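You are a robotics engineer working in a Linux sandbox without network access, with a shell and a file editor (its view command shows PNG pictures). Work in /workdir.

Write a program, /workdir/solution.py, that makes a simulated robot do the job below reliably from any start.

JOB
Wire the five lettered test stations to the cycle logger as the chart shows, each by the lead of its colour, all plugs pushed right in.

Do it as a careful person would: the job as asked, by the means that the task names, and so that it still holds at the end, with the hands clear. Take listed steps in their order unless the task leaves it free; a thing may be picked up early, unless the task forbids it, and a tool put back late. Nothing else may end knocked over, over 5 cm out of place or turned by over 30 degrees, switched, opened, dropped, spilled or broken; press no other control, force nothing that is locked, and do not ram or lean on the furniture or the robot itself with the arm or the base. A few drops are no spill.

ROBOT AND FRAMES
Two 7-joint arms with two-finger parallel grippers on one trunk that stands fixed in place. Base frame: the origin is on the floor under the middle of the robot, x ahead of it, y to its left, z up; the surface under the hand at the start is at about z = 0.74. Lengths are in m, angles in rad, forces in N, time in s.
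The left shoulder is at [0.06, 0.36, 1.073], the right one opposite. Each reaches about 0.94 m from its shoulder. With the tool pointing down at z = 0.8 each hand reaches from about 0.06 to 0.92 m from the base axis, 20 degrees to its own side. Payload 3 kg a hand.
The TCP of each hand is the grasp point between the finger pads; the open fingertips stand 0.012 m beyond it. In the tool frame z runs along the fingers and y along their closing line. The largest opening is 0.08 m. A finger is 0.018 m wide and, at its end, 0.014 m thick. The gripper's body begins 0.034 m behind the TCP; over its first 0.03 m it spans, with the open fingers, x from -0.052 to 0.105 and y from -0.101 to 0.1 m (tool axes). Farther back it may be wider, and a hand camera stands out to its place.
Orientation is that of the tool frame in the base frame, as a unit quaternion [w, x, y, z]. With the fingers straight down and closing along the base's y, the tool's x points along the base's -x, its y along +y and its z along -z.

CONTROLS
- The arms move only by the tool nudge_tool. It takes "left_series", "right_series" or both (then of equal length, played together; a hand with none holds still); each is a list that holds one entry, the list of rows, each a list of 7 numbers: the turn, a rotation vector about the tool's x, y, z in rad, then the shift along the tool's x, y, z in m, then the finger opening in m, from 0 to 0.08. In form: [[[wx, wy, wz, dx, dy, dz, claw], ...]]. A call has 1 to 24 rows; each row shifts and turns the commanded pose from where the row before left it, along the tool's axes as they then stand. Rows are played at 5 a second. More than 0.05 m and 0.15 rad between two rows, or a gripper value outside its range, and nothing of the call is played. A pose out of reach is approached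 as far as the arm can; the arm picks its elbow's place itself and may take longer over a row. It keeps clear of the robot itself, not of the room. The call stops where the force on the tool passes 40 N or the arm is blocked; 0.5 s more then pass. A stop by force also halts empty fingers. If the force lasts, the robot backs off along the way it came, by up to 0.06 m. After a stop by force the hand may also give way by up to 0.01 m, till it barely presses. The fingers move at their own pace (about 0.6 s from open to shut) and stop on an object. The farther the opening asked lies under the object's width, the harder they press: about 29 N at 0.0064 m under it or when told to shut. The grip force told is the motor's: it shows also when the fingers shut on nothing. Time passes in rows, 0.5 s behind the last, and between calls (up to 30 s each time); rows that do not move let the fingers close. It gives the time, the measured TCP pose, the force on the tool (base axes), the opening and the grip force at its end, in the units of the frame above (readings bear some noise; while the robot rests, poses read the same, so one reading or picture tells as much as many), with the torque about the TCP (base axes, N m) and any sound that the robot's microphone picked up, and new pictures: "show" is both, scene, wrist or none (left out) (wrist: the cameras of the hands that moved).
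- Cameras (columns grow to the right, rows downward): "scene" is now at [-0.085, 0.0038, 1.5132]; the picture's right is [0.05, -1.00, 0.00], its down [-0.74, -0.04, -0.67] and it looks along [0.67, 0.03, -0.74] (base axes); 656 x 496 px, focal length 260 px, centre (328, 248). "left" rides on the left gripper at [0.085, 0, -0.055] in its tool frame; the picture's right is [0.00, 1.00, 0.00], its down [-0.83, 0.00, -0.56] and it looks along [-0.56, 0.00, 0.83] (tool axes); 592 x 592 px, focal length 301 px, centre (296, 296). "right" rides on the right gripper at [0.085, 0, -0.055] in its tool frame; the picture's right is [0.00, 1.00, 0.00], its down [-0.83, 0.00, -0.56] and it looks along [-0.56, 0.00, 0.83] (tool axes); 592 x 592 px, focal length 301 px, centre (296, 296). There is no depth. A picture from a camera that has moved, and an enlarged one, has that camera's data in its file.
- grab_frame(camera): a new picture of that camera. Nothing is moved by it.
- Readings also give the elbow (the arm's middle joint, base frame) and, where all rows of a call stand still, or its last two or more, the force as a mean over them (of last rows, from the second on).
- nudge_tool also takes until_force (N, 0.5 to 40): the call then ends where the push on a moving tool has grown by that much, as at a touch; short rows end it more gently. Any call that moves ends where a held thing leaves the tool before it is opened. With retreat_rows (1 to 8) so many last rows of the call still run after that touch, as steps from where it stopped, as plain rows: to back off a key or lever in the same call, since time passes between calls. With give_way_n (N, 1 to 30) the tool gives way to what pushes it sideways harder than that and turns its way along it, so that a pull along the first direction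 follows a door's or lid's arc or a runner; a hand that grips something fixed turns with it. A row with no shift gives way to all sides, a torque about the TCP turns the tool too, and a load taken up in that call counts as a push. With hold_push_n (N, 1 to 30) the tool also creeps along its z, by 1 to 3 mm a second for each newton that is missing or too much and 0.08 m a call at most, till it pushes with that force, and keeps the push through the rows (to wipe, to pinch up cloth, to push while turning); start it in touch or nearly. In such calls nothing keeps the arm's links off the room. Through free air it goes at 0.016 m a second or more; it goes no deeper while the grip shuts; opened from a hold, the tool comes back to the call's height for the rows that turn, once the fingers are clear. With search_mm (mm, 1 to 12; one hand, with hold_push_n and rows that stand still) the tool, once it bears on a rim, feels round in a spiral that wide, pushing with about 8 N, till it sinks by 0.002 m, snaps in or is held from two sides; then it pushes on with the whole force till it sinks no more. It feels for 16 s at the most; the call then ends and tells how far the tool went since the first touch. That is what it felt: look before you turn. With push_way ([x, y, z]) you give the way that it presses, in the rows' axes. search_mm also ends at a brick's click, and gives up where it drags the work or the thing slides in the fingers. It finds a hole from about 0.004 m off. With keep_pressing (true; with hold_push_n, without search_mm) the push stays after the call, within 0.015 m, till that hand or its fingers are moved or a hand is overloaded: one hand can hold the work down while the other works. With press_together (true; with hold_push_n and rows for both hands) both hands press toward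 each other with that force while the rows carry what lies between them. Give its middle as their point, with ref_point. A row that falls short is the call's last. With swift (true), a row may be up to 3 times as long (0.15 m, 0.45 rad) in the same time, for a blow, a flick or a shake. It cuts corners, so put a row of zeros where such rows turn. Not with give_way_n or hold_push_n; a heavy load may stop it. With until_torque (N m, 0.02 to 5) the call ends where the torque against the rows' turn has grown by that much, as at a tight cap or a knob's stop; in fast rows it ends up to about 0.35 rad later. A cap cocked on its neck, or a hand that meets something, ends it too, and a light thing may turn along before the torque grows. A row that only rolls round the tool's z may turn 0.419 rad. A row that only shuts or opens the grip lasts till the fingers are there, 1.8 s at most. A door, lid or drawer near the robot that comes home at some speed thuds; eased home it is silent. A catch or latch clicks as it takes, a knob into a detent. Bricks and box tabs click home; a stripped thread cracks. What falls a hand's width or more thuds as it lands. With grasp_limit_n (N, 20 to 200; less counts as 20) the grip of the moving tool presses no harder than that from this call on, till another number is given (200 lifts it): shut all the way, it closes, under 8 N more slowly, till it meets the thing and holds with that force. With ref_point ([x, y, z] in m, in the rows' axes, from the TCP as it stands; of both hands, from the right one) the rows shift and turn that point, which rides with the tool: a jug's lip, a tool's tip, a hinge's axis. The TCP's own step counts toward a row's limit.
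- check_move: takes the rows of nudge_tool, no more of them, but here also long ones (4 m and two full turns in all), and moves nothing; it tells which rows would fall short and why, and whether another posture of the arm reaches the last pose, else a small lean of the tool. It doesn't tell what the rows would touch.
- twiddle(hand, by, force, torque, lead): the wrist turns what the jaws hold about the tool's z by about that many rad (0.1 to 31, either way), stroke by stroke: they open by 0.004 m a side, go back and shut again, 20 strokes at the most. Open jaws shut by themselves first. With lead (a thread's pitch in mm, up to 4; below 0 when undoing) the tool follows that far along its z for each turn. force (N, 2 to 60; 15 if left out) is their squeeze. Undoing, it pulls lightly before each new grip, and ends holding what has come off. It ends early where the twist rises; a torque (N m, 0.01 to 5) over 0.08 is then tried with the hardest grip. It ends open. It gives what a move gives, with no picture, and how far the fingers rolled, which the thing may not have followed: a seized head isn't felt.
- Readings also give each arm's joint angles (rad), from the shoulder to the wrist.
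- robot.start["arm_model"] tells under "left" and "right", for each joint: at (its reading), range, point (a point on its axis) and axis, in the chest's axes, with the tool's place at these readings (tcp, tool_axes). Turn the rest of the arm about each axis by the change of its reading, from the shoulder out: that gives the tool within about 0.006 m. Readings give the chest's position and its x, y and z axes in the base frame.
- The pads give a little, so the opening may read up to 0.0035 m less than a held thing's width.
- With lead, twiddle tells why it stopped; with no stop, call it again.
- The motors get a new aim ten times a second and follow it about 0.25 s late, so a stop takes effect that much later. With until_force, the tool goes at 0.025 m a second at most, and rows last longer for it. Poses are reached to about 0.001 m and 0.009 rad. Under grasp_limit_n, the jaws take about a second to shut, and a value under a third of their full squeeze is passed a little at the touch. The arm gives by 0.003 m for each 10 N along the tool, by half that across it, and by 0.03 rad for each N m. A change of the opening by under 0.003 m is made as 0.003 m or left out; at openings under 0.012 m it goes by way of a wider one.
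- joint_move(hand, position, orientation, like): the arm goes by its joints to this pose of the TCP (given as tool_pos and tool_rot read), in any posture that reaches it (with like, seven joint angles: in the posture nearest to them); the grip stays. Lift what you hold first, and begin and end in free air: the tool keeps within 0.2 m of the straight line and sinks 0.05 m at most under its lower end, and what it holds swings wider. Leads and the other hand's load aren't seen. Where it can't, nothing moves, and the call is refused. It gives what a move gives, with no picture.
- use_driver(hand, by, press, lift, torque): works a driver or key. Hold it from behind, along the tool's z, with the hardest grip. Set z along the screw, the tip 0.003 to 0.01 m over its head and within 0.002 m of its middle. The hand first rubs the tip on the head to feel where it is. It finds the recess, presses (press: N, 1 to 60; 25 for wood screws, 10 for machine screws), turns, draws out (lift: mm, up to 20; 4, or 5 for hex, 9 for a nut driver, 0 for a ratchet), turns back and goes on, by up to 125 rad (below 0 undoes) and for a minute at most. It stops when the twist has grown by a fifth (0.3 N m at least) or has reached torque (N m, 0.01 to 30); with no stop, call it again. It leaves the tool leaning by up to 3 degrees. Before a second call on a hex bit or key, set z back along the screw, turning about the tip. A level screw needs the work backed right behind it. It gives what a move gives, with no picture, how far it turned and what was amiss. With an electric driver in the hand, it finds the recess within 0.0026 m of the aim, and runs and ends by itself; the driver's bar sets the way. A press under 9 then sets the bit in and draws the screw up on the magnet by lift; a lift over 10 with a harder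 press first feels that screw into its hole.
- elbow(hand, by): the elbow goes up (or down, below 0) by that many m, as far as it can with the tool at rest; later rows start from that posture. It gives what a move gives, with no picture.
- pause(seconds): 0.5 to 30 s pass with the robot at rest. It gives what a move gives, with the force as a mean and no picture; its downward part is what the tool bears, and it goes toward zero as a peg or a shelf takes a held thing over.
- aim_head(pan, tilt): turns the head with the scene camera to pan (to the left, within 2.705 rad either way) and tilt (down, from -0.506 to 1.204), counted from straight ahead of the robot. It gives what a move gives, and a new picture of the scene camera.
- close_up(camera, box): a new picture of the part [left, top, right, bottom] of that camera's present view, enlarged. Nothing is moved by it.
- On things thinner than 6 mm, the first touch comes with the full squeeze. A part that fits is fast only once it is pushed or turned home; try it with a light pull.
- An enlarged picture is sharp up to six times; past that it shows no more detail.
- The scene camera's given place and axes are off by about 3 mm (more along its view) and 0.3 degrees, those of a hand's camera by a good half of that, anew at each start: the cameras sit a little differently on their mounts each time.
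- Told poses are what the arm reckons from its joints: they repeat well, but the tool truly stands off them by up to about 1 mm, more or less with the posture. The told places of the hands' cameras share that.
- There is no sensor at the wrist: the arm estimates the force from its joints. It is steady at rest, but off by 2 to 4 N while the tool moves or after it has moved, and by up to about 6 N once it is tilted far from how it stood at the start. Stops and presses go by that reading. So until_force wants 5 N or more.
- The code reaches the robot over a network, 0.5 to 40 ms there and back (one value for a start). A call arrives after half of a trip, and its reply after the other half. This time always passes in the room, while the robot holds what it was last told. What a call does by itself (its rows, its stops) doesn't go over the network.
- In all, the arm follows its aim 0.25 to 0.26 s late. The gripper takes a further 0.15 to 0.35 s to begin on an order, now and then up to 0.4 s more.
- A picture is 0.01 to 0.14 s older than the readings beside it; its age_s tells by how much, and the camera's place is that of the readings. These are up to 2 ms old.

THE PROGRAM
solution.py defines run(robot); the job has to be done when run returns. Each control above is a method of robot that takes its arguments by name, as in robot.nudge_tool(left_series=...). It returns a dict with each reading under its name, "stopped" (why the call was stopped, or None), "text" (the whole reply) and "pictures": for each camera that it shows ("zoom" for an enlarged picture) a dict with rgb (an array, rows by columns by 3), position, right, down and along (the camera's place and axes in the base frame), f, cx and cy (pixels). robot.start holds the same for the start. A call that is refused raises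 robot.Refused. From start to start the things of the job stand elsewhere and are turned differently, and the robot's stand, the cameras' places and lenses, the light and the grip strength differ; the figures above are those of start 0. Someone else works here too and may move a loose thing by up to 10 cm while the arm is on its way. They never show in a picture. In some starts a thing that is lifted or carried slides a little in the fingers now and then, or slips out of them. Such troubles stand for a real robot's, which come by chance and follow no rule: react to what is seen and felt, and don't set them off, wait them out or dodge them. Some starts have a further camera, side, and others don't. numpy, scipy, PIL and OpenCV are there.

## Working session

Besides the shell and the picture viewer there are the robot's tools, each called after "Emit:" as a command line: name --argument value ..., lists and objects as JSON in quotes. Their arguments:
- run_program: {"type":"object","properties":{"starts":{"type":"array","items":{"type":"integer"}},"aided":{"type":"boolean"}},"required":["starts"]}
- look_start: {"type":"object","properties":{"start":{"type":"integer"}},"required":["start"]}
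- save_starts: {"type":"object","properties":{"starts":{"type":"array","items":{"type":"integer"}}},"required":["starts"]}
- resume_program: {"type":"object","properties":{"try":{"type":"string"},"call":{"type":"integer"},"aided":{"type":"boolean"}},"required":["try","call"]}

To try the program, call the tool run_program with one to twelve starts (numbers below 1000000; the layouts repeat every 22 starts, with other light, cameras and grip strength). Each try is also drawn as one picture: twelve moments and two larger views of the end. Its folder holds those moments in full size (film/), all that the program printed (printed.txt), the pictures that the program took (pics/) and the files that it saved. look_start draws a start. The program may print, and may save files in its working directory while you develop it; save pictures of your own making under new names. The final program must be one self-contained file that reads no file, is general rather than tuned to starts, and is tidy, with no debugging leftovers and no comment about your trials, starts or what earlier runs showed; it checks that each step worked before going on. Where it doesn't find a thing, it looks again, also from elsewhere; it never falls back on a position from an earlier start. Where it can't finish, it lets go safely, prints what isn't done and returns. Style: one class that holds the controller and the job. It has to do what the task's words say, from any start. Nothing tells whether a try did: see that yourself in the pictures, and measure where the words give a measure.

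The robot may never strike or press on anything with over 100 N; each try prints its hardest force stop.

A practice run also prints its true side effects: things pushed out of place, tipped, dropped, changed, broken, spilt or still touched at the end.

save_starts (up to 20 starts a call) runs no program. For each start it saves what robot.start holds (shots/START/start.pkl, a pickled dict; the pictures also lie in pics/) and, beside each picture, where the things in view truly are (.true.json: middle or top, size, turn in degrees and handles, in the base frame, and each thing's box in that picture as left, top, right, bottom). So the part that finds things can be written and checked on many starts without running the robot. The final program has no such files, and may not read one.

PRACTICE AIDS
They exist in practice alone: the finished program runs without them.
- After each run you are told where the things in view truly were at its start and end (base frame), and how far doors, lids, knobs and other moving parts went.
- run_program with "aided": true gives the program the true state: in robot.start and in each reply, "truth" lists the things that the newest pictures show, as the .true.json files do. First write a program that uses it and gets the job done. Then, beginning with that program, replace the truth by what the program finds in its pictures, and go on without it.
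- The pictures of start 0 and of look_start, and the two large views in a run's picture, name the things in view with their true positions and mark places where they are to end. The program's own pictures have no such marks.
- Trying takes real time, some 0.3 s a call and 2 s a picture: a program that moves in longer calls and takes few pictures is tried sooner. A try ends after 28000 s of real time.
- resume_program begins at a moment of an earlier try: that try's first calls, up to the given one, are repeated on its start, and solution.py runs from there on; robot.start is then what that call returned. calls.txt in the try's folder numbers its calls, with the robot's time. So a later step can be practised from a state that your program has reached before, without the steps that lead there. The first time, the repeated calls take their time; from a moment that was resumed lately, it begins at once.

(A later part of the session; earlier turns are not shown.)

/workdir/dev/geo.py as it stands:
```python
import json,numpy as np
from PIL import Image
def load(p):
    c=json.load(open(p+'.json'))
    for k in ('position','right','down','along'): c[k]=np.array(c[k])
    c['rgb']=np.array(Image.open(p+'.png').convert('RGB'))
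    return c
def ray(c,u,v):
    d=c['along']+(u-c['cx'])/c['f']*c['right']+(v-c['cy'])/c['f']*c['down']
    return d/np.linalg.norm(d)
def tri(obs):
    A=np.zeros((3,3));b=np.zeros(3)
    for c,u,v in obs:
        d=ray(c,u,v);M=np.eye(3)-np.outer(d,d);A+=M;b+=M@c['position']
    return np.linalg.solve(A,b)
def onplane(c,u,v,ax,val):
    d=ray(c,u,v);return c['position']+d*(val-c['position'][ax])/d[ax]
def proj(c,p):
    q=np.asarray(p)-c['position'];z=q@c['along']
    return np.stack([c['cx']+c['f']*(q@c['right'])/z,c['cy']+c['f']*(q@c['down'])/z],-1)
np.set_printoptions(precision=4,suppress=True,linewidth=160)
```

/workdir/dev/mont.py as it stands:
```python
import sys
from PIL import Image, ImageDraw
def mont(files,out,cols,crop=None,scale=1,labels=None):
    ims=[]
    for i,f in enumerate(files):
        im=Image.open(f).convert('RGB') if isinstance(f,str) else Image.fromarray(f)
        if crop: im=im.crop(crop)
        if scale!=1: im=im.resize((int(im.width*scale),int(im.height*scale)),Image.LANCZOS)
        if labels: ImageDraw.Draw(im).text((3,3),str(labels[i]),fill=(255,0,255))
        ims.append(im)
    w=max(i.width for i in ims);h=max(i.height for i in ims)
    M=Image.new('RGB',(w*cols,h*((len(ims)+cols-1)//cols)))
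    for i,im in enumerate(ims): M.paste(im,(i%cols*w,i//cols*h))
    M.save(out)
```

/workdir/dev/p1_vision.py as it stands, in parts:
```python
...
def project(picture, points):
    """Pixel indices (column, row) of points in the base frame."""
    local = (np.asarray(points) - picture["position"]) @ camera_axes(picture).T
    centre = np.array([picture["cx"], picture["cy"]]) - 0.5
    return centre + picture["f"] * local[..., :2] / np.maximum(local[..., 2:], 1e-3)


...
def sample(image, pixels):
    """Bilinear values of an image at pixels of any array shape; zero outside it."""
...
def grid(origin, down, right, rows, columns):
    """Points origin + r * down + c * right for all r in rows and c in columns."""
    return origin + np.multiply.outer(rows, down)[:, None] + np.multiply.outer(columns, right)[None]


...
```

View /workdir/runs/011_start0/film.png

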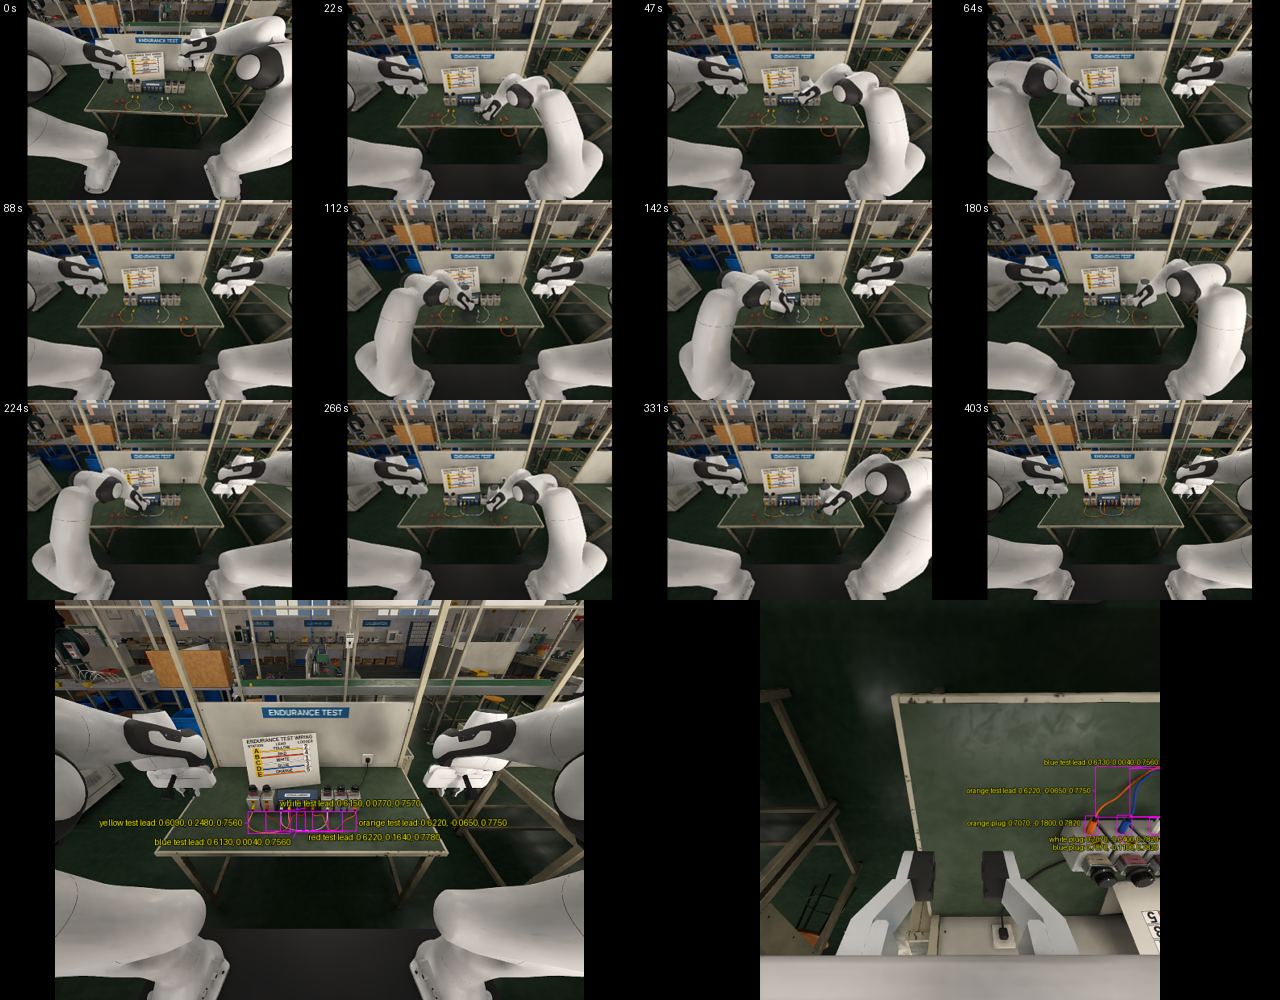

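```bash
cd /workdir; cp solution.py dev/v1_solution.py; cut -c1-330 runs/011_start0/log.txt | grep -v push | head -120; grep push runs/011_start0/log.txt | head -24
```

```text
[17] job {0: 'yellow', 1: 'red', 7: 'white', 8: 'blue', 9: 'orange', 2: 'white', 3: 'yellow', 4: 'blue', 5: 'red', 6: 'orange'} [0.7174 0.1145 0.782 ] 0.0009999996666667382 {'left': array([-0.0013, -0.0043, -0.0013]), 'right': array([-0.0009,  0.0009, -0.0023])}
[19] survey red(0.578,0.398,9|0.85,1.0,1.0) white(0.635,-0.042,8|0.81,1.0,1.0) blue(0.650,0.084,-17|0.81,1.0,1.0) red(0.567,0.453,13|0.79,1.0,1.0) blue(0.666,0.137,-17|0.80,0.9,1.0) white(0.628,0.014,8|0.78,1.0,1.0) orange(0.524,-0.192,12|0.64,1.0,1.0) orange(0.540,-0.247,18|0.64,1.0,1.0) yellow(0.634,0.262,-6|0.60,1.0,1.0) yell
[25] held [-2.7  0.   9.8] [('right', 0.0129, 29.4, array([ 0.6319, -0.0436,  0.7555]))]
[30] line rel [ 4.1 -0.1 -8.1] rot [-2.   0.4 -0.3] 1.0 ring [ 0.7206 -0.0399  0.7824] 1.0
[32] line rel [ 4.1 -0.1 -8.1] rot [-1.8  0.4 -0.2] 1.0 ring [ 0.7204 -0.04    0.7822] 1.0
[33] before [-4.6379 -0.2125 -0.4065]
[34] touch [ 5.8458 -0.1776  0.1258] [-2.6 -0.5  2.8]
[39]   .. nudge_tool None ['heard: snap']
[44] result right white 7 True
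[48] survey red(0.578,0.398,9|0.81,1.0,1.0) blue(0.650,0.084,-17|0.81,1.0,1.0) red(0.567,0.453,11|0.80,1.0,1.0) blue(0.666,0.137,-17|0.81,0.9,1.0) white(0.627,0.014,9|0.79,1.0,1.0) orange(0.540,-0.247,19|0.64,1.0,1.0) orange(0.526,-0.194,19|0.65,0.9,1.0) yellow(0.634,0.262,-7|0.60,1.0,1.0) yellow(0.639,0.316,-3|0.57,1.0,1.0) => 
[54] held [-2.4 -0.   8.8] [('left', 0.0129, 29.3, array([0.6369, 0.3177, 0.7546]))]
[59] line rel [ 2.5  0.1 -7.1] rot [-0.6  0.1  0.4] 0.92 ring [0.7201 0.3401 0.7828] 1.0
[60] before [-4.1186  0.1197 -0.1455]
[61] touch [ 5.0672  0.4196 -0.2098] [-7.3  1.   1.2]
[66]   .. nudge_tool None ['heard: snap']
[71] result left yellow 0 True
[75] survey red(0.578,0.398,8|0.81,1.0,1.0) blue(0.650,0.084,-17|0.82,1.0,1.0) white(0.627,0.014,9|0.79,1.0,1.0) red(0.567,0.453,13|0.78,1.0,1.0) blue(0.666,0.137,-18|0.79,1.0,1.0) orange(0.540,-0.247,18|0.65,0.9,1.0) orange(0.525,-0.195,17|0.63,1.0,1.0) yellow(0.635,0.265,-14|0.55,1.0,1.0) => ('blue(0.666,0.137,-18|0.79,1.0,1.0
[81] held [-3.8 -0.   8.9] [('left', 0.0129, 29.0, array([0.6647, 0.14  , 0.7543]))]
[86] line rel [ 4.3  0.2 -7. ] rot [0.9 0.2 0.4] 0.92 ring [0.7202 0.1152 0.7829] 1.0
[88] line rel [ 4.2  0.1 -7. ] rot [0.7 0.4 0.4] 0.92 ring [0.7203 0.1151 0.7826] 1.0
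[89] before [-4.2009  1.1268  0.3725]
[90] touch [6.7859 0.1614 0.205 ] [-2.4  0.6 -2.2]
[95]   .. nudge_tool None ['heard: snap']
[99] result left blue 4 True
[103] survey red(0.578,0.398,8|0.82,1.0,1.0) red(0.567,0.453,13|0.80,1.0,1.0) blue(0.648,0.082,-5|0.79,1.0,1.0) white(0.627,0.014,9|0.78,1.0,1.0) orange(0.525,-0.194,20|0.65,0.9,1.0) orange(0.540,-0.247,19|0.64,0.9,1.0) yellow(0.635,0.265,-14|0.55,1.0,1.0) => ('yellow(0.635,0.265,-14|0.55,1.0,1.0)', 3)
[109] held [-2.6 -0.   8.9] [('left', 0.0129, 29.3, array([0.6319, 0.2664, 0.7547]))]
[114] line rel [ 3.   0.  -6.9] rot [-2.   0.4  0.5] 1.0 ring [0.72   0.1551 0.7828] 1.0
[115] before [-4.4886 -0.2609  0.3289]
[116] touch [5.9958 0.1391 0.0532] [-5.   0.5  1.4]
[121]   .. nudge_tool None ['heard: snap']
[126] result left yellow 3 True
[130] survey red(0.577,0.398,9|0.84,1.0,1.0) blue(0.649,0.082,-4|0.83,1.0,1.0) red(0.567,0.453,11|0.82,1.0,1.0) white(0.627,0.014,9|0.78,1.0,1.0) orange(0.525,-0.194,17|0.66,1.0,1.0) orange(0.538,-0.245,14|0.63,1.0,1.0) => ('orange(0.525,-0.194,17|0.66,1.0,1.0)', 9)
[136] held [-4.4 -0.   9.4] [('right', 0.0129, 29.2, array([ 0.5193, -0.1955,  0.7546]))]
[141] line rel [ 5.8  0.  -7.2] rot [ 0.4  0.1 -0.2] 0.92 ring [ 0.7206 -0.1801  0.7823] 0.97
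[142] before [-3.7377 -0.6231  0.3288]
[143] touch [ 6.5623 -0.0231  0.2288] [-2.6  0.4  1.6]
[148]   .. nudge_tool None ['heard: snap']
[152] result right orange 9 True
[156] survey red(0.577,0.398,9|0.83,1.0,1.0) blue(0.649,0.082,-4|0.81,1.0,1.0) red(0.567,0.453,12|0.79,1.0,1.0) white(0.627,0.014,9|0.79,1.0,1.0) orange(0.554,-0.244,-59|0.59,0.8,1.0) => ('white(0.627,0.014,9|0.79,1.0,1.0)', 2)
[162] held [-2.1 -0.   8.6] [('left', 0.0129, 29.3, array([0.6256, 0.0141, 0.7545]))]
[167] line rel [ 3.2  0.1 -7. ] rot [-0.6  0.3  0.7] 1.0 ring [0.72   0.1953 0.783 ] 1.0
[168] before [-4.5007  0.3151  0.3463]
[169] touch [ 5.1856  0.1151 -0.2193] [-4.3 -0.5  0.8]
[175]   .. nudge_tool None ['heard: snap']
[179] result left white 2 True
[183] survey red(0.577,0.399,9|0.84,1.0,1.0) blue(0.649,0.082,-4|0.82,1.0,1.0) red(0.566,0.453,11|0.79,1.0,1.0) orange(0.554,-0.243,-57|0.57,0.9,1.0) => ('blue(0.649,0.082,-4|0.82,1.0,1.0)', 8)
[189] held [-0.8  0.   8.4] [('right', 0.0129, 29.8, array([0.6487, 0.0812, 0.7547]))]
[194] line rel [ 2.2 -0.1 -7.2] rot [-0.1  0.6  0.2] 0.92 ring [ 0.7205 -0.1099  0.7822] 1.0
[195] before [-3.6004 -0.5921  0.3557]
[196] touch [ 4.6853  0.1079 -0.008 ] [-5.4 -0.2  2.5]
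[202]   .. nudge_tool None ['heard: snap']
[207] result right blue 8 True
[211] survey red(0.577,0.398,9|0.84,1.0,1.0) red(0.566,0.453,11|0.81,1.0,1.0) orange(0.554,-0.243,-56|0.56,0.9,1.0) => ('red(0.577,0.398,9|0.84,1.0,1.0)', 1)
[217] held [-1.1 -0.   8.6] [('left', 0.0129, 28.5, array([0.5768, 0.4022, 0.7548]))]
[222] line rel [ 1.8  0.  -7.1] rot [-1.1 -0.2  0.7] 1.0 ring [0.7201 0.2701 0.7827] 1.0
[223] before [-3.8521 -0.2088 -0.061 ]
[224] touch [ 5.5336  0.1912 -0.4238] [-5.2 -0.9  1. ]
[230]   .. nudge_tool None ['heard: snap']
[234] result left red 1 True
[238] survey red(0.575,0.442,65|0.78,1.0,1.0) orange(0.550,-0.245,-53|0.56,1.0,1.0) => ('orange(0.550,-0.245,-53|0.56,1.0,1.0)', 6)
[244] held [-0.9  0.   9. ] [('right', 0.0129, 29.1, array([ 0.5515, -0.2413,  0.7553]))]
[249] line rel [ 2.  -0.1 -7.8] rot [ 0.4  0.3 -0.5] 0.92 ring [0.7205 0.0351 0.7824] 1.0
[250] before [-3.7169  1.0131 -0.0226]
[251] touch [ 6.5822 -0.0342  0.0781] [-5.  -1.6 -0.7]
[256]   .. nudge_tool None ['heard: snap']
[261] result right orange 6 True
[266] survey red(0.576,0.443,62|0.77,1.0,1.0) => ('red(0.576,0.443,62|0.77,1.0,1.0)', 5)
[272] held [-1.6 -0.   8.3] [('left', 0.0129, 29.2, array([0.5769, 0.4412, 0.7544]))]
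[278] line rel [ 1.1  0.1 -7. ] rot [-0.4  0.3  1. ] 0.92 ring [0.7207 0.0752 0.7827] 1.0
[279] before [-3.3525 -0.107   0.0046]
[280] touch [ 4.6322  0.3522 -0.2569] [-6.5 -0.5  2. ]
[285]   .. nudge_tool None ['heard: snap']
[290] result left red 5 True
[35] push 7.8 5.3 False
[36] push 8.9 9.4 False
[37] push 9.6 12.6 False
[38] push 10.9 14.9 False
[39] push 13.1 14.1 True
[40] push 14.5 14.4 True
[41] push 14.5 21.7 True
[62] push 7.6 5.3 False
[63] push 8.5 8.7 False
[64] push 9.3 13.7 False
[65] push 10.2 17.8 False
[66] push 13.1 15.3 True
[67] push 14.5 16.0 True
[68] push 14.5 20.3 True
[91] push 8.1 4.2 False
[92] push 8.9 6.8 False
[93] push 9.8 10.5 False
[94] push 12.0 11.9 False
[95] push 13.8 12.2 True
[96] push 14.2 17.0 True
[117] push 7.8 5.7 False
[118] push 8.6 9.4 False
[119] push 9.5 12.2 False
[120] push 11.2 13.6 False
```

Emit:
run_program --starts '[1,2,3,4,5,6,7,8,9,10,11]'

```text
start 1: the program ran to its end; ended at 372 s after 276 calls; force stops 1, the hardest at 40 N; side effects: none; picture: runs/012_start1/film.png
truly, at the start (base frame, m): yellow test lead middle [0.553, 0.126, 0.743]; yellow plug middle [0.656, 0.157, 0.747], turned -88.0 degrees; yellow plug middle [0.657, 0.101, 0.747], turned -88.0 degrees; red test lead middle [0.476, 0.322, 0.742]; red plug middle [0.573, 0.277, 0.747], turned -130.0 degrees; red plug middle [0.537, 0.234, 0.747], turned -130.0 degrees; white test lead middle [0.52, -0.193, 0.743]; white plug middle [0.626, -0.2, 0.747], turned -110.0 degrees; white plug middle [0.61, -0.257, 0.747], turned -110.0 degrees; blue test lead middle [0.558, -0.077, 0.744]; blue plug middle [0.651, -0.026, 0.747], turned -74.0 degrees; blue plug middle [0.666, -0.081, 0.747], turned -76.0 degrees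; orange test lead middle [0.593, -0.416, 0.743]; orange plug middle [0.699, -0.397, 0.747], turned -95.0 degrees; orange plug middle [0.694, -0.453, 0.747], turned -95.0 degrees
truly, at the end (base frame, m): yellow test lead middle [0.609, 0.098, 0.757]; yellow plug middle [0.707, 0.19, 0.782], turned -90.0 degrees; yellow plug middle [0.707, 0.005, 0.782], turned -90.0 degrees; red test lead middle [0.559, 0.135, 0.752]; red plug middle [0.583, 0.257, 0.747], turned -35.0 degrees; red plug middle [0.707, 0.12, 0.782], turned -90.0 degrees; white test lead middle [0.578, -0.204, 0.756]; white plug middle [0.707, -0.19, 0.782], turned -90.0 degrees; white plug middle [0.61, -0.263, 0.747], turned -131.0 degrees; blue test lead middle [0.608, -0.142, 0.765]; blue plug middle [0.707, -0.035, 0.782], turned -89.0 degrees; blue plug middle [0.707, -0.26, 0.781], turned -91.0 degrees; orange test lead middle [0.597, -0.374, 0.751]; orange plug middle [0.707, -0.33, 0.782], turned -90.0 degrees; orange plug middle [0.694, -0.449, 0.747], turned -110.0 degrees
right blue 4 True 45.6 | left yellow 0 True 83.5 | right white 7 True 120.0 | left yellow 3 True 159.8 | right orange 9 True 197.0 | right blue 8 True 235.9 | left red 1 True 275.4 | right white 2 False 288.9 | right white 2 False 301.8 | right white 2 False 315.1 | right white 2 False 328.3 | right white 2 False 341.3 | right white 2 False 355.2 | right white 2 False 368.5 | real 431 cpu 25

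start 2: the program ran to its end; ended at 447 s after 307 calls; force stops 0; side effects: none; picture: runs/012_start2/film.png
truly, at the start (base frame, m): yellow test lead middle [0.599, 0.108, 0.744]; yellow plug middle [0.68, 0.181, 0.747], turned -63.0 degrees; yellow plug middle [0.706, 0.122, 0.748], turned -68.0 degrees; red test lead middle [0.505, 0.32, 0.74]; red plug middle [0.611, 0.323, 0.747], turned -104.0 degrees; red plug middle [0.598, 0.269, 0.747], turned -104.0 degrees; white test lead middle [0.554, -0.226, 0.743]; white plug middle [0.617, -0.14, 0.747], turned -55.0 degrees; white plug middle [0.653, -0.184, 0.747], turned -51.0 degrees; blue test lead middle [0.619, 0.026, 0.744]; blue plug middle [0.722, -0.004, 0.747], turned -123.0 degrees; blue plug middle [0.693, -0.052, 0.747], turned -122.0 degrees; orange test lead middle [0.538, -0.26, 0.742]; orange plug middle [0.64, -0.29, 0.747], turned -120.0 degrees; orange plug middle [0.612, -0.339, 0.747], turned -121.0 degrees
truly, at the end (base frame, m): yellow test lead middle [0.662, 0.133, 0.758]; yellow plug middle [0.757, 0.24, 0.782], turned -90.0 degrees; yellow plug middle [0.757, 0.055, 0.782], turned -90.0 degrees; red test lead middle [0.671, 0.069, 0.78]; red plug middle [0.757, -0.025, 0.782], turned -90.0 degrees; red plug middle [0.757, 0.17, 0.782], turned -90.0 degrees; white test lead middle [0.693, -0.037, 0.769]; white plug middle [0.757, -0.14, 0.782], turned -90.0 degrees; white plug middle [0.757, 0.095, 0.782], turned -89.0 degrees; blue test lead middle [0.669, -0.07, 0.769]; blue plug middle [0.757, 0.015, 0.782], turned -90.0 degrees; blue plug middle [0.757, -0.21, 0.782], turned -90.0 degrees; orange test lead middle [0.708, -0.137, 0.778];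 orange plug middle [0.757, -0.28, 0.782], turned -91.0 degrees; orange plug middle [0.757, -0.065, 0.782], turned -90.0 degrees
left blue 4 True 50.0 | left yellow 0 True 89.0 | left yellow 3 True 127.9 | right orange 9 True 165.3 | right white 7 True 202.0 | right blue 8 True 242.2 | left red 1 True 279.9 | left white 2 False 295.7 | left white 2 True 341.2 | right orange 6 False 359.0 | right orange 6 True 402.1 | left red 5 True 442.4 | real 563 cpu 23

start 3: the program ran to its end; ended at 378 s after 272 calls; force stops 0; side effects: none; picture: runs/012_start3/film.png
truly, at the start (base frame, m): yellow test lead middle [0.512, 0.171, 0.743]; yellow plug middle [0.619, 0.174, 0.747], turned -103.0 degrees; yellow plug middle [0.606, 0.119, 0.747], turned -103.0 degrees; red test lead middle [0.56, 0.418, 0.743]; red plug middle [0.664, 0.395, 0.747], turned -117.0 degrees; red plug middle [0.639, 0.345, 0.747], turned -117.0 degrees; white test lead middle [0.504, -0.131, 0.745]; white plug middle [0.609, -0.11, 0.747], turned -95.0 degrees; white plug middle [0.606, -0.168, 0.748], turned -95.0 degrees; blue test lead middle [0.521, -0.031, 0.743]; blue plug middle [0.593, 0.048, 0.747], turned -58.0 degrees; blue plug middle [0.623, 0.0, 0.747], turned -58.0 degrees; orange test lead middle [0.525, -0.198, 0.744]; orange plug middle [0.624, -0.239, 0.747], turned -127.0 degrees; orange plug middle [0.593, -0.282, 0.747], turned -127.0 degrees
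truly, at the end (base frame, m): yellow test lead middle [0.608, 0.198, 0.757]; yellow plug middle [0.707, 0.29, 0.782], turned -90.0 degrees; yellow plug middle [0.707, 0.105, 0.782], turned -90.0 degrees; red test lead middle [0.56, 0.418, 0.743]; red plug middle [0.664, 0.395, 0.747], turned -117.0 degrees; red plug middle [0.639, 0.345, 0.747], turned -117.0 degrees; white test lead middle [0.567, -0.115, 0.75]; white plug middle [0.707, -0.09, 0.782], turned -90.0 degrees; white plug middle [0.628, -0.157, 0.747], turned -92.0 degrees; blue test lead middle [0.611, -0.046, 0.761]; blue plug middle [0.707, 0.065, 0.782], turned -90.0 degrees; blue plug middle [0.707, -0.16, 0.782], turned -90.0 degrees; orange test lead middle [0.565, -0.203, 0.751]; orange plug middle [0.707, -0.23, 0.782], turned -90.0 degrees; orange plug middle [0.592, -0.285, 0.747], turned -131.0 degrees
left yellow 3 True 48.1 | left blue 4 False 64.0 | left blue 4 False 79.8 | left blue 4 False 95.4 | left blue 4 False 112.0 | left blue 4 False 127.8 | left blue 4 False 143.4 | left blue 4 False 160.2 | left blue 4 False 176.3 | left blue 4 True 216.3 | right orange 9 True 255.1 | right white 7 True 295.8 | left yellow 0 True 334.9 | right blue 8 True 374.2 | real 412 cpu 34

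start 4: the program ran to its end; ended at 189 s after 156 calls; force stops 0; side effects: none; picture: runs/012_start4/film.png
truly, at the start (base frame, m): yellow test lead middle [0.538, 0.272, 0.744]; yellow plug middle [0.621, 0.338, 0.747], turned -67.0 degrees; yellow plug middle [0.644, 0.288, 0.747], turned -67.0 degrees; red test lead middle [0.631, 0.461, 0.743]; red plug middle [0.708, 0.536, 0.747], turned -61.0 degrees; red plug middle [0.735, 0.487, 0.747], turned -61.0 degrees; white test lead middle [0.484, -0.06, 0.742]; white plug middle [0.571, 0.003, 0.747], turned -69.0 degrees; white plug middle [0.591, -0.05, 0.747], turned -69.0 degrees; blue test lead middle [0.566, 0.181, 0.744]; blue plug middle [0.669, 0.211, 0.747], turned -89.0 degrees; blue plug middle [0.67, 0.155, 0.747], turned -89.0 degrees; orange test lead middle [0.645, -0.221, 0.743]; orange plug middle [0.751, -0.211, 0.747], turned -100.0 degrees; orange plug middle [0.742, -0.266, 0.747], turned -100.0 degrees
truly, at the end (base frame, m): yellow test lead middle [0.606, 0.319, 0.754]; yellow plug middle [0.707, 0.39, 0.782], turned -90.0 degrees; yellow plug middle [0.702, 0.282, 0.748], turned -81.0 degrees; red test lead middle [0.631, 0.461, 0.743]; red plug middle [0.708, 0.536, 0.747], turned -61.0 degrees; red plug middle [0.735, 0.487, 0.747], turned -61.0 degrees; white test lead middle [0.484, -0.06, 0.742]; white plug middle [0.571, 0.003, 0.747], turned -69.0 degrees; white plug middle [0.591, -0.05, 0.747], turned -69.0 degrees; blue test lead middle [0.592, 0.186, 0.753]; blue plug middle [0.707, 0.165, 0.782], turned -90.0 degrees; blue plug middle [0.669, 0.156, 0.747], turned -100.0 degrees; orange test lead middle [0.645, -0.221, 0.743]; orange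 plug middle [0.751, -0.211, 0.747], turned -100.0 degrees; orange plug middle [0.742, -0.266, 0.747], turned -100.0 degrees
left yellow 0 True 47.5 | left blue 4 True 83.0 | left yellow 3 False 92.0 | left yellow 3 False 100.2 | left yellow 3 False 108.8 | left yellow 3 False 117.1 | left yellow 3 False 125.8 | left yellow 3 False 134.2 | left yellow 3 False 142.6 | left yellow 3 False 151.0 | left yellow 3 False 159.2 | left yellow 3 False 167.6 | left yellow 3 False 177.1 | left yellow 3 False 186.1 | real 208 cpu 30

start 5: the program ran to its end; ended at 381 s after 270 calls; force stops 10, the hardest at 69 N; side effects: none; picture: runs/012_start5/film.png
truly, at the start (base frame, m): yellow test lead middle [0.542, 0.097, 0.744]; yellow plug middle [0.632, 0.158, 0.747], turned -66.0 degrees; yellow plug middle [0.647, 0.105, 0.747], turned -73.0 degrees; red test lead middle [0.517, 0.431, 0.743]; red plug middle [0.624, 0.436, 0.747], turned -102.0 degrees; red plug middle [0.612, 0.381, 0.747], turned -102.0 degrees; white test lead middle [0.572, -0.082, 0.744]; white plug middle [0.677, -0.095, 0.747], turned -112.0 degrees; white plug middle [0.66, -0.145, 0.747], turned -112.0 degrees; blue test lead middle [0.551, 0.01, 0.744]; blue plug middle [0.653, 0.049, 0.747], turned -81.0 degrees; blue plug middle [0.66, -0.022, 0.747], turned -94.0 degrees; orange test lead middle [0.629, -0.308, 0.743]; orange plug middle [0.731, -0.341, 0.747], turned -123.0 degrees; orange plug middle [0.701, -0.388, 0.747], turned -123.0 degrees
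truly, at the end (base frame, m): yellow test lead middle [0.616, 0.175, 0.757]; yellow plug middle [0.707, 0.29, 0.782], turned -90.0 degrees; yellow plug middle [0.707, 0.105, 0.782], turned -90.0 degrees; red test lead middle [0.582, 0.27, 0.751]; red plug middle [0.631, 0.415, 0.747], turned -26.0 degrees; red plug middle [0.707, 0.22, 0.782], turned -90.0 degrees; white test lead middle [0.607, 0.009, 0.751]; white plug middle [0.707, -0.09, 0.782], turned -91.0 degrees; white plug middle [0.631, 0.024, 0.751], turned -90.0 degrees; blue test lead middle [0.63, -0.012, 0.782]; blue plug middle [0.706, 0.065, 0.782], turned -90.0 degrees; blue plug middle [0.706, -0.16, 0.782], turned -90.0 degrees; orange test lead middle [0.629, -0.308, 0.743]; orange plug middle [0.731, -0.341, 0.747], turned -123.0 degrees; orange plug middle [0.701, -0.388, 0.747], turned -123.0 degrees
left yellow 3 True 43.0 | left blue 4 True 80.7 | left yellow 0 True 120.0 | right white 7 True 158.2 | right blue 8 True 198.4 | left red 1 True 235.1 | left white 2 False 248.1 | left white 2 False 279.2 | left white 2 False 297.6 | left white 2 False 330.7 | left white 2 False 344.4 | left white 2 False 354.3 | left white 2 False 362.9 | left white 2 False 376.4 | real 540 cpu 26

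start 6: the program ran to its end; ended at 417 s after 294 calls; force stops 8, the hardest at 70 N; side effects: lt white lead is still touched; picture: runs/012_start6/film.png
truly, at the start (base frame, m): yellow test lead middle [0.592, 0.282, 0.743]; yellow plug middle [0.699, 0.244, 0.747], turned -119.0 degrees; yellow plug middle [0.655, 0.202, 0.747], turned -125.0 degrees; red test lead middle [0.639, 0.441, 0.743]; red plug middle [0.746, 0.45, 0.747], turned -100.0 degrees; red plug middle [0.736, 0.395, 0.747], turned -100.0 degrees; white test lead middle [0.523, -0.128, 0.742]; white plug middle [0.611, -0.066, 0.747], turned -70.0 degrees; white plug middle [0.629, -0.119, 0.747], turned -69.0 degrees; blue test lead middle [0.578, 0.134, 0.743]; blue plug middle [0.686, 0.135, 0.747], turned -102.0 degrees; blue plug middle [0.67, 0.08, 0.747], turned -107.0 degrees; orange test lead middle [0.572, -0.218, 0.743]; orange plug middle [0.678, -0.206, 0.747], turned -98.0 degrees; orange plug middle [0.669, -0.262, 0.747], turned -99.0 degrees
truly, at the end (base frame, m): yellow test lead middle [0.658, 0.196, 0.759]; yellow plug middle [0.757, 0.29, 0.782], turned -90.0 degrees; yellow plug middle [0.757, 0.105, 0.782], turned -90.0 degrees; red test lead middle [0.656, 0.289, 0.751]; red plug middle [0.742, 0.423, 0.747], turned -38.0 degrees; red plug middle [0.757, 0.22, 0.782], turned -90.0 degrees; white test lead middle [0.687, -0.003, 0.833]; white plug middle [0.756, 0.144, 0.782], turned -88.0 degrees; white plug middle [0.756, -0.09, 0.783], turned -91.0 degrees; blue test lead middle [0.664, 0.088, 0.761]; blue plug middle [0.704, 0.027, 0.753], turned -140.0 degrees; blue plug middle [0.757, 0.065, 0.782], turned -90.0 degrees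; orange test lead middle [0.675, -0.126, 0.811]; orange plug middle [0.757, -0.015, 0.782], turned -90.0 degrees; orange plug middle [0.757, -0.23, 0.782], turned -91.0 degrees; wiring chart middle [1.029, 0.134, 0.873], turned -93.0 degrees
right orange 9 True 44.3 | right white 7 True 93.5 | left yellow 0 True 130.6 | left yellow 3 True 168.9 | left blue 4 True 205.4 | right orange 6 True 244.2 | left white 2 True 299.1 | left red 1 True 336.7 | right blue 8 False 363.8 | left red 5 False 375.0 | left red 5 False 385.2 | left red 5 False 394.8 | left red 5 False 403.1 | left red 5 False 412.6 | real 569 cpu 24

start 7: the program ran to its end; ended at 360 s after 272 calls; force stops 0; side effects: none; picture: runs/012_start7/film.png
truly, at the start (base frame, m): yellow test lead middle [0.514, 0.172, 0.743]; yellow plug middle [0.616, 0.204, 0.747], turned -88.0 degrees; yellow plug middle [0.618, 0.148, 0.747], turned -88.0 degrees; red test lead middle [0.584, 0.345, 0.743]; red plug middle [0.657, 0.423, 0.747], turned -58.0 degrees; red plug middle [0.687, 0.375, 0.747], turned -58.0 degrees; white test lead middle [0.497, -0.157, 0.743]; white plug middle [0.595, -0.11, 0.747], turned -78.0 degrees; white plug middle [0.604, -0.167, 0.747], turned -83.0 degrees; blue test lead middle [0.518, -0.025, 0.743]; blue plug middle [0.599, 0.042, 0.747], turned -63.0 degrees; blue plug middle [0.626, -0.008, 0.747], turned -68.0 degrees; orange test lead middle [0.526, -0.381, 0.743]; orange plug middle [0.605, -0.31, 0.747], turned -63.0 degrees; orange plug middle [0.63, -0.36, 0.747], turned -63.0 degrees
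truly, at the end (base frame, m): yellow test lead middle [0.608, 0.198, 0.759]; yellow plug middle [0.707, 0.29, 0.782], turned -90.0 degrees; yellow plug middle [0.707, 0.105, 0.782], turned -90.0 degrees; red test lead middle [0.618, 0.234, 0.752]; red plug middle [0.707, 0.22, 0.781], turned -90.0 degrees; red plug middle [0.651, 0.325, 0.747], turned -20.0 degrees; white test lead middle [0.62, 0.025, 0.774]; white plug middle [0.707, -0.09, 0.782], turned -90.0 degrees; blue test lead middle [0.613, -0.045, 0.758]; blue plug middle [0.707, 0.065, 0.782], turned -90.0 degrees; blue plug middle [0.707, -0.16, 0.782], turned -90.0 degrees; orange test lead middle [0.622, -0.115, 0.775]; orange plug middle [0.707, -0.23, 0.782], turned -90.0 degrees; orange plug middle [0.707, -0.015, 0.782], turned -90.0 degrees
left blue 4 True 47.4 | left yellow 3 True 83.7 | left yellow 0 True 121.7 | right white 7 True 157.2 | right orange 9 True 194.1 | right blue 8 True 231.0 | left white 2 True 274.2 | right orange 6 True 315.7 | left red 1 True 356.9 | real 417 cpu 20

start 8: the program ran to its end; ended at 403 s after 290 calls; force stops 0; side effects: none; picture: runs/012_start8/film.png
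truly, at the start (base frame, m): yellow test lead middle [0.495, 0.147, 0.743]; yellow plug middle [0.598, 0.173, 0.747], turned -91.0 degrees; yellow plug middle [0.597, 0.117, 0.747], turned -91.0 degrees; red test lead middle [0.67, 0.439, 0.743]; red plug middle [0.77, 0.399, 0.747], turned -127.0 degrees; red plug middle [0.736, 0.354, 0.747], turned -127.0 degrees; white test lead middle [0.561, -0.182, 0.743]; white plug middle [0.664, -0.153, 0.748], turned -90.0 degrees; white plug middle [0.664, -0.209, 0.747], turned -89.0 degrees; blue test lead middle [0.562, -0.096, 0.744]; blue plug middle [0.653, -0.038, 0.747], turned -73.0 degrees; blue plug middle [0.669, -0.091, 0.747], turned -73.0 degrees; orange test lead middle [0.645, -0.42, 0.743]; orange plug middle [0.742, -0.374, 0.747], turned -80.0 degrees; orange plug middle [0.751, -0.43, 0.747], turned -80.0 degrees
truly, at the end (base frame, m): yellow test lead middle [0.609, 0.148, 0.757]; yellow plug middle [0.707, 0.24, 0.782], turned -90.0 degrees; yellow plug middle [0.707, 0.055, 0.782], turned -90.0 degrees; red test lead middle [0.624, 0.242, 0.751]; red plug middle [0.74, 0.349, 0.747], turned -49.0 degrees; red plug middle [0.707, 0.17, 0.782], turned -90.0 degrees; white test lead middle [0.605, -0.056, 0.754]; white plug middle [0.602, -0.07, 0.748], turned -146.0 degrees; white plug middle [0.707, -0.14, 0.782], turned -90.0 degrees; blue test lead middle [0.627, -0.079, 0.787]; blue plug middle [0.707, 0.015, 0.782], turned -90.0 degrees; blue plug middle [0.707, -0.21, 0.782], turned -90.0 degrees; orange test lead middle [0.623, -0.337, 0.751]; orange plug middle [0.707, -0.28, 0.782], turned -90.0 degrees; orange plug middle [0.745, -0.415, 0.747], turned -117.0 degrees
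left blue 4 True 46.2 | left yellow 0 True 84.3 | left yellow 3 True 121.6 | right white 7 False 165.2 | right white 7 True 204.2 | right blue 8 True 243.5 | right orange 9 True 282.0 | left red 1 True 320.3 | right white 2 False 328.4 | right white 2 False 349.5 | left white 2 False 365.3 | left white 2 False 377.3 | left white 2 False 388.6 | left white 2 False 398.3 | real 457 cpu 26

start 9: the program ran to its end; ended at 444 s after 320 calls; force stops 1, the hardest at 40 N; side effects: none; picture: runs/012_start9/film.png
truly, at the start (base frame, m): yellow test lead middle [0.526, 0.186, 0.743]; yellow plug middle [0.633, 0.182, 0.747], turned -107.0 degrees; yellow plug middle [0.616, 0.128, 0.747], turned -107.0 degrees; red test lead middle [0.423, 0.324, 0.731]; red plug middle [0.526, 0.348, 0.747], turned -92.0 degrees; red plug middle [0.524, 0.293, 0.747], turned -92.0 degrees; white test lead middle [0.539, -0.105, 0.744]; white plug middle [0.638, -0.063, 0.747], turned -79.0 degrees; white plug middle [0.645, -0.117, 0.747], turned -82.0 degrees; blue test lead middle [0.564, -0.01, 0.743]; blue plug middle [0.658, 0.042, 0.747], turned -76.0 degrees; blue plug middle [0.671, -0.012, 0.747], turned -76.0 degrees; orange test lead middle [0.664, -0.317, 0.743]; orange plug middle [0.766, -0.286, 0.747], turned -88.0 degrees; orange plug middle [0.768, -0.342, 0.747], turned -88.0 degrees
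truly, at the end (base frame, m): yellow test lead middle [0.609, 0.197, 0.756]; yellow plug middle [0.707, 0.29, 0.782], turned -90.0 degrees; yellow plug middle [0.707, 0.105, 0.782], turned -90.0 degrees; red test lead middle [0.623, 0.096, 0.78]; red plug middle [0.707, 0.025, 0.782], turned -90.0 degrees; red plug middle [0.707, 0.22, 0.782], turned -90.0 degrees; white test lead middle [0.614, 0.027, 0.758]; white plug middle [0.707, 0.145, 0.782], turned -89.0 degrees; white plug middle [0.707, -0.09, 0.782], turned -90.0 degrees; blue test lead middle [0.612, -0.045, 0.757]; blue plug middle [0.707, 0.065, 0.782], turned -90.0 degrees; blue plug middle [0.707, -0.16, 0.782], turned -90.0 degrees; orange test lead middle [0.64, -0.226, 0.752]; orange plug middle [0.748, -0.278, 0.747], turned -114.0 degrees; orange plug middle [0.707, -0.23, 0.782], turned -90.0 degrees
left yellow 3 True 43.3 | right white 7 True 82.4 | left blue 4 True 122.3 | left yellow 0 True 164.8 | right blue 8 True 204.5 | left red 1 True 241.2 | left white 2 True 282.0 | left red 5 False 317.8 | left red 5 False 332.8 | left red 5 False 348.2 | left red 5 False 364.7 | left red 5 True 403.2 | right orange 9 True 440.7 | real 519 cpu 25

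start 10: the program ran to its end; ended at 385 s after 279 calls; force stops 0; side effects: none; picture: runs/012_start10/film.png
truly, at the start (base frame, m): yellow test lead middle [0.529, 0.241, 0.743]; yellow plug middle [0.634, 0.26, 0.747], turned -95.0 degrees; yellow plug middle [0.629, 0.204, 0.747], turned -95.0 degrees; red test lead middle [0.483, 0.39, 0.742]; red plug middle [0.59, 0.394, 0.747], turned -103.0 degrees; red plug middle [0.577, 0.34, 0.747], turned -103.0 degrees; white test lead middle [0.572, -0.025, 0.743]; white plug middle [0.681, -0.023, 0.747], turned -101.0 degrees; white plug middle [0.665, -0.075, 0.747], turned -103.0 degrees; blue test lead middle [0.561, 0.059, 0.745]; blue plug middle [0.641, 0.124, 0.747], turned -65.0 degrees; blue plug middle [0.67, 0.079, 0.747], turned -67.0 degrees; orange test lead middle [0.447, -0.201, 0.738]; orange plug middle [0.55, -0.228, 0.747], turned -120.0 degrees; orange plug middle [0.522, -0.276, 0.747], turned -120.0 degrees
truly, at the end (base frame, m): yellow test lead middle [0.608, 0.247, 0.758]; yellow plug middle [0.707, 0.34, 0.782], turned -90.0 degrees; yellow plug middle [0.707, 0.155, 0.782], turned -90.0 degrees; red test lead middle [0.561, 0.278, 0.752]; red plug middle [0.596, 0.382, 0.747], turned -46.0 degrees; red plug middle [0.707, 0.27, 0.782], turned -90.0 degrees; white test lead middle [0.596, -0.027, 0.75]; white plug middle [0.681, -0.022, 0.747], turned -102.0 degrees; white plug middle [0.706, -0.04, 0.781], turned -90.0 degrees; blue test lead middle [0.612, 0.004, 0.758]; blue plug middle [0.707, 0.115, 0.782], turned -90.0 degrees; blue plug middle [0.707, -0.11, 0.782], turned -90.0 degrees; orange test lead middle [0.55, -0.159, 0.752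]; orange plug middle [0.707, -0.18, 0.782], turned -90.0 degrees; orange plug middle [0.528, -0.276, 0.747], turned -163.0 degrees
left blue 4 True 48.5 | left yellow 3 True 87.5 | right white 7 True 126.9 | left yellow 0 True 165.9 | left red 1 True 202.0 | right orange 9 True 239.7 | right blue 8 True 278.6 | left white 2 False 292.0 | left white 2 False 306.7 | left white 2 False 320.5 | left white 2 False 334.5 | left white 2 False 349.7 | left white 2 False 363.6 | left white 2 False 380.3 | real 413 cpu 28

start 11: the program ran to its end; ended at 328 s after 249 calls; force stops 0; side effects: none; picture: runs/012_start11/film.png
truly, at the start (base frame, m): yellow test lead middle [0.522, 0.178, 0.743]; yellow plug middle [0.627, 0.196, 0.747], turned -96.0 degrees; yellow plug middle [0.622, 0.14, 0.747], turned -96.0 degrees; red test lead middle [0.662, 0.401, 0.743]; red plug middle [0.762, 0.439, 0.747], turned -84.0 degrees; red plug middle [0.767, 0.383, 0.747], turned -84.0 degrees; white test lead middle [0.559, -0.229, 0.745]; white plug middle [0.649, -0.17, 0.747], turned -71.0 degrees; white plug middle [0.666, -0.223, 0.748], turned -73.0 degrees; blue test lead middle [0.565, 0.021, 0.743]; blue plug middle [0.653, 0.082, 0.747], turned -70.0 degrees; blue plug middle [0.672, 0.029, 0.747], turned -70.0 degrees; orange test lead middle [0.566, -0.281, 0.743]; orange plug middle [0.672, -0.278, 0.747], turned -104.0 degrees; orange plug middle [0.66, -0.331, 0.747], turned -103.0 degrees
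truly, at the end (base frame, m): yellow test lead middle [0.608, 0.198, 0.76]; yellow plug middle [0.707, 0.29, 0.782], turned -90.0 degrees; yellow plug middle [0.707, 0.105, 0.782], turned -90.0 degrees; red test lead middle [0.625, 0.225, 0.752]; red plug middle [0.707, 0.22, 0.782], turned -90.0 degrees; red plug middle [0.674, 0.313, 0.747], turned -28.0 degrees; white test lead middle [0.597, -0.117, 0.75]; white plug middle [0.707, -0.09, 0.782], turned -90.0 degrees; white plug middle [0.691, -0.166, 0.747], turned -101.0 degrees; blue test lead middle [0.611, -0.046, 0.761]; blue plug middle [0.707, 0.065, 0.782], turned -90.0 degrees; blue plug middle [0.707, -0.16, 0.782], turned -90.0 degrees; orange test lead middle [0.622, -0.115, 0.775]; orange plug middle [0.707, -0.23, 0.782], turned -90.0 degrees; orange plug middle [0.707, -0.015, 0.782], turned -90.0 degrees
left blue 4 True 50.5 | left yellow 3 True 88.8 | left yellow 0 True 128.0 | right orange 9 True 167.4 | right white 7 True 203.0 | right blue 8 True 242.4 | right orange 6 True 281.5 | left red 1 True 324.3 | real 389 cpu 20
```

```bash
cd /workdir/dev; cat > top.py <<'E'
# top.py out-cols  run:idx,idx ...   (idx = number of the survey, -1 last)
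import sys,glob,re
from geo import load,json
from mont import mont
exec(open('/workdir/dev/p0_head.py').read()+open('/workdir/dev/p1_vision.py').read())
def surveys(run):
    out=[];fs=sorted(glob.glob(f'/workdir/runs/{run}/pics/*_zoom.json'));prev=None
    for f in fs:
        j=json.load(open(f));n=int(f.split('/')[-1][:3])
        if j['position'][2]>1.3:
            if prev and prev[0]==n-1: out.append((prev[1],f[:-5]));prev=None
            else: prev=(n,f[:-5])
        else: prev=None
    return out
def top(pair,y0=0.55,y1=-0.48,step=0.0016):
    pts=grid(np.array([0.82,y0,0.745]),np.array([-step,0,0]),np.array([0,-step,0]),np.arange(int(0.38/step)),np.arange(int((y0-y1)/step)))
    a,b=[sample(load(f)['rgb'],project(load(f),pts)) for f in pair]
    return np.where((a.sum(-1)>0)[...,None]&((pts[...,1:2]>0.05)|(b.sum(-1)==0)[...,None]),a,b)
if __name__=='__main__':
    ims=[];lab=[]
    for a in sys.argv[2:]:
        run,ids=a.split(':');S=surveys(run)
        for i in (range(3,len(S)) if ids=='all' else map(int,ids.split(','))):
            ims.append(top(S[i]));lab.append(f'{run} #{i} '+S[i][0].split('/')[-1])
    mont(ims,'/workdir/dev/m1.png',int(sys.argv[1]),labels=lab)
E
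python top.py 3 012_start1:-1 012_start2:-3,-2 012_start3:4,-1 012_start4:-1 012_start5:9,-1 012_start6:9,-1 012_start7:-1 012_start8:10,-1 012_start9:10,-1 012_start10:-1 012_start11:-1 012_start2:-1
```

```text
(no output)
```

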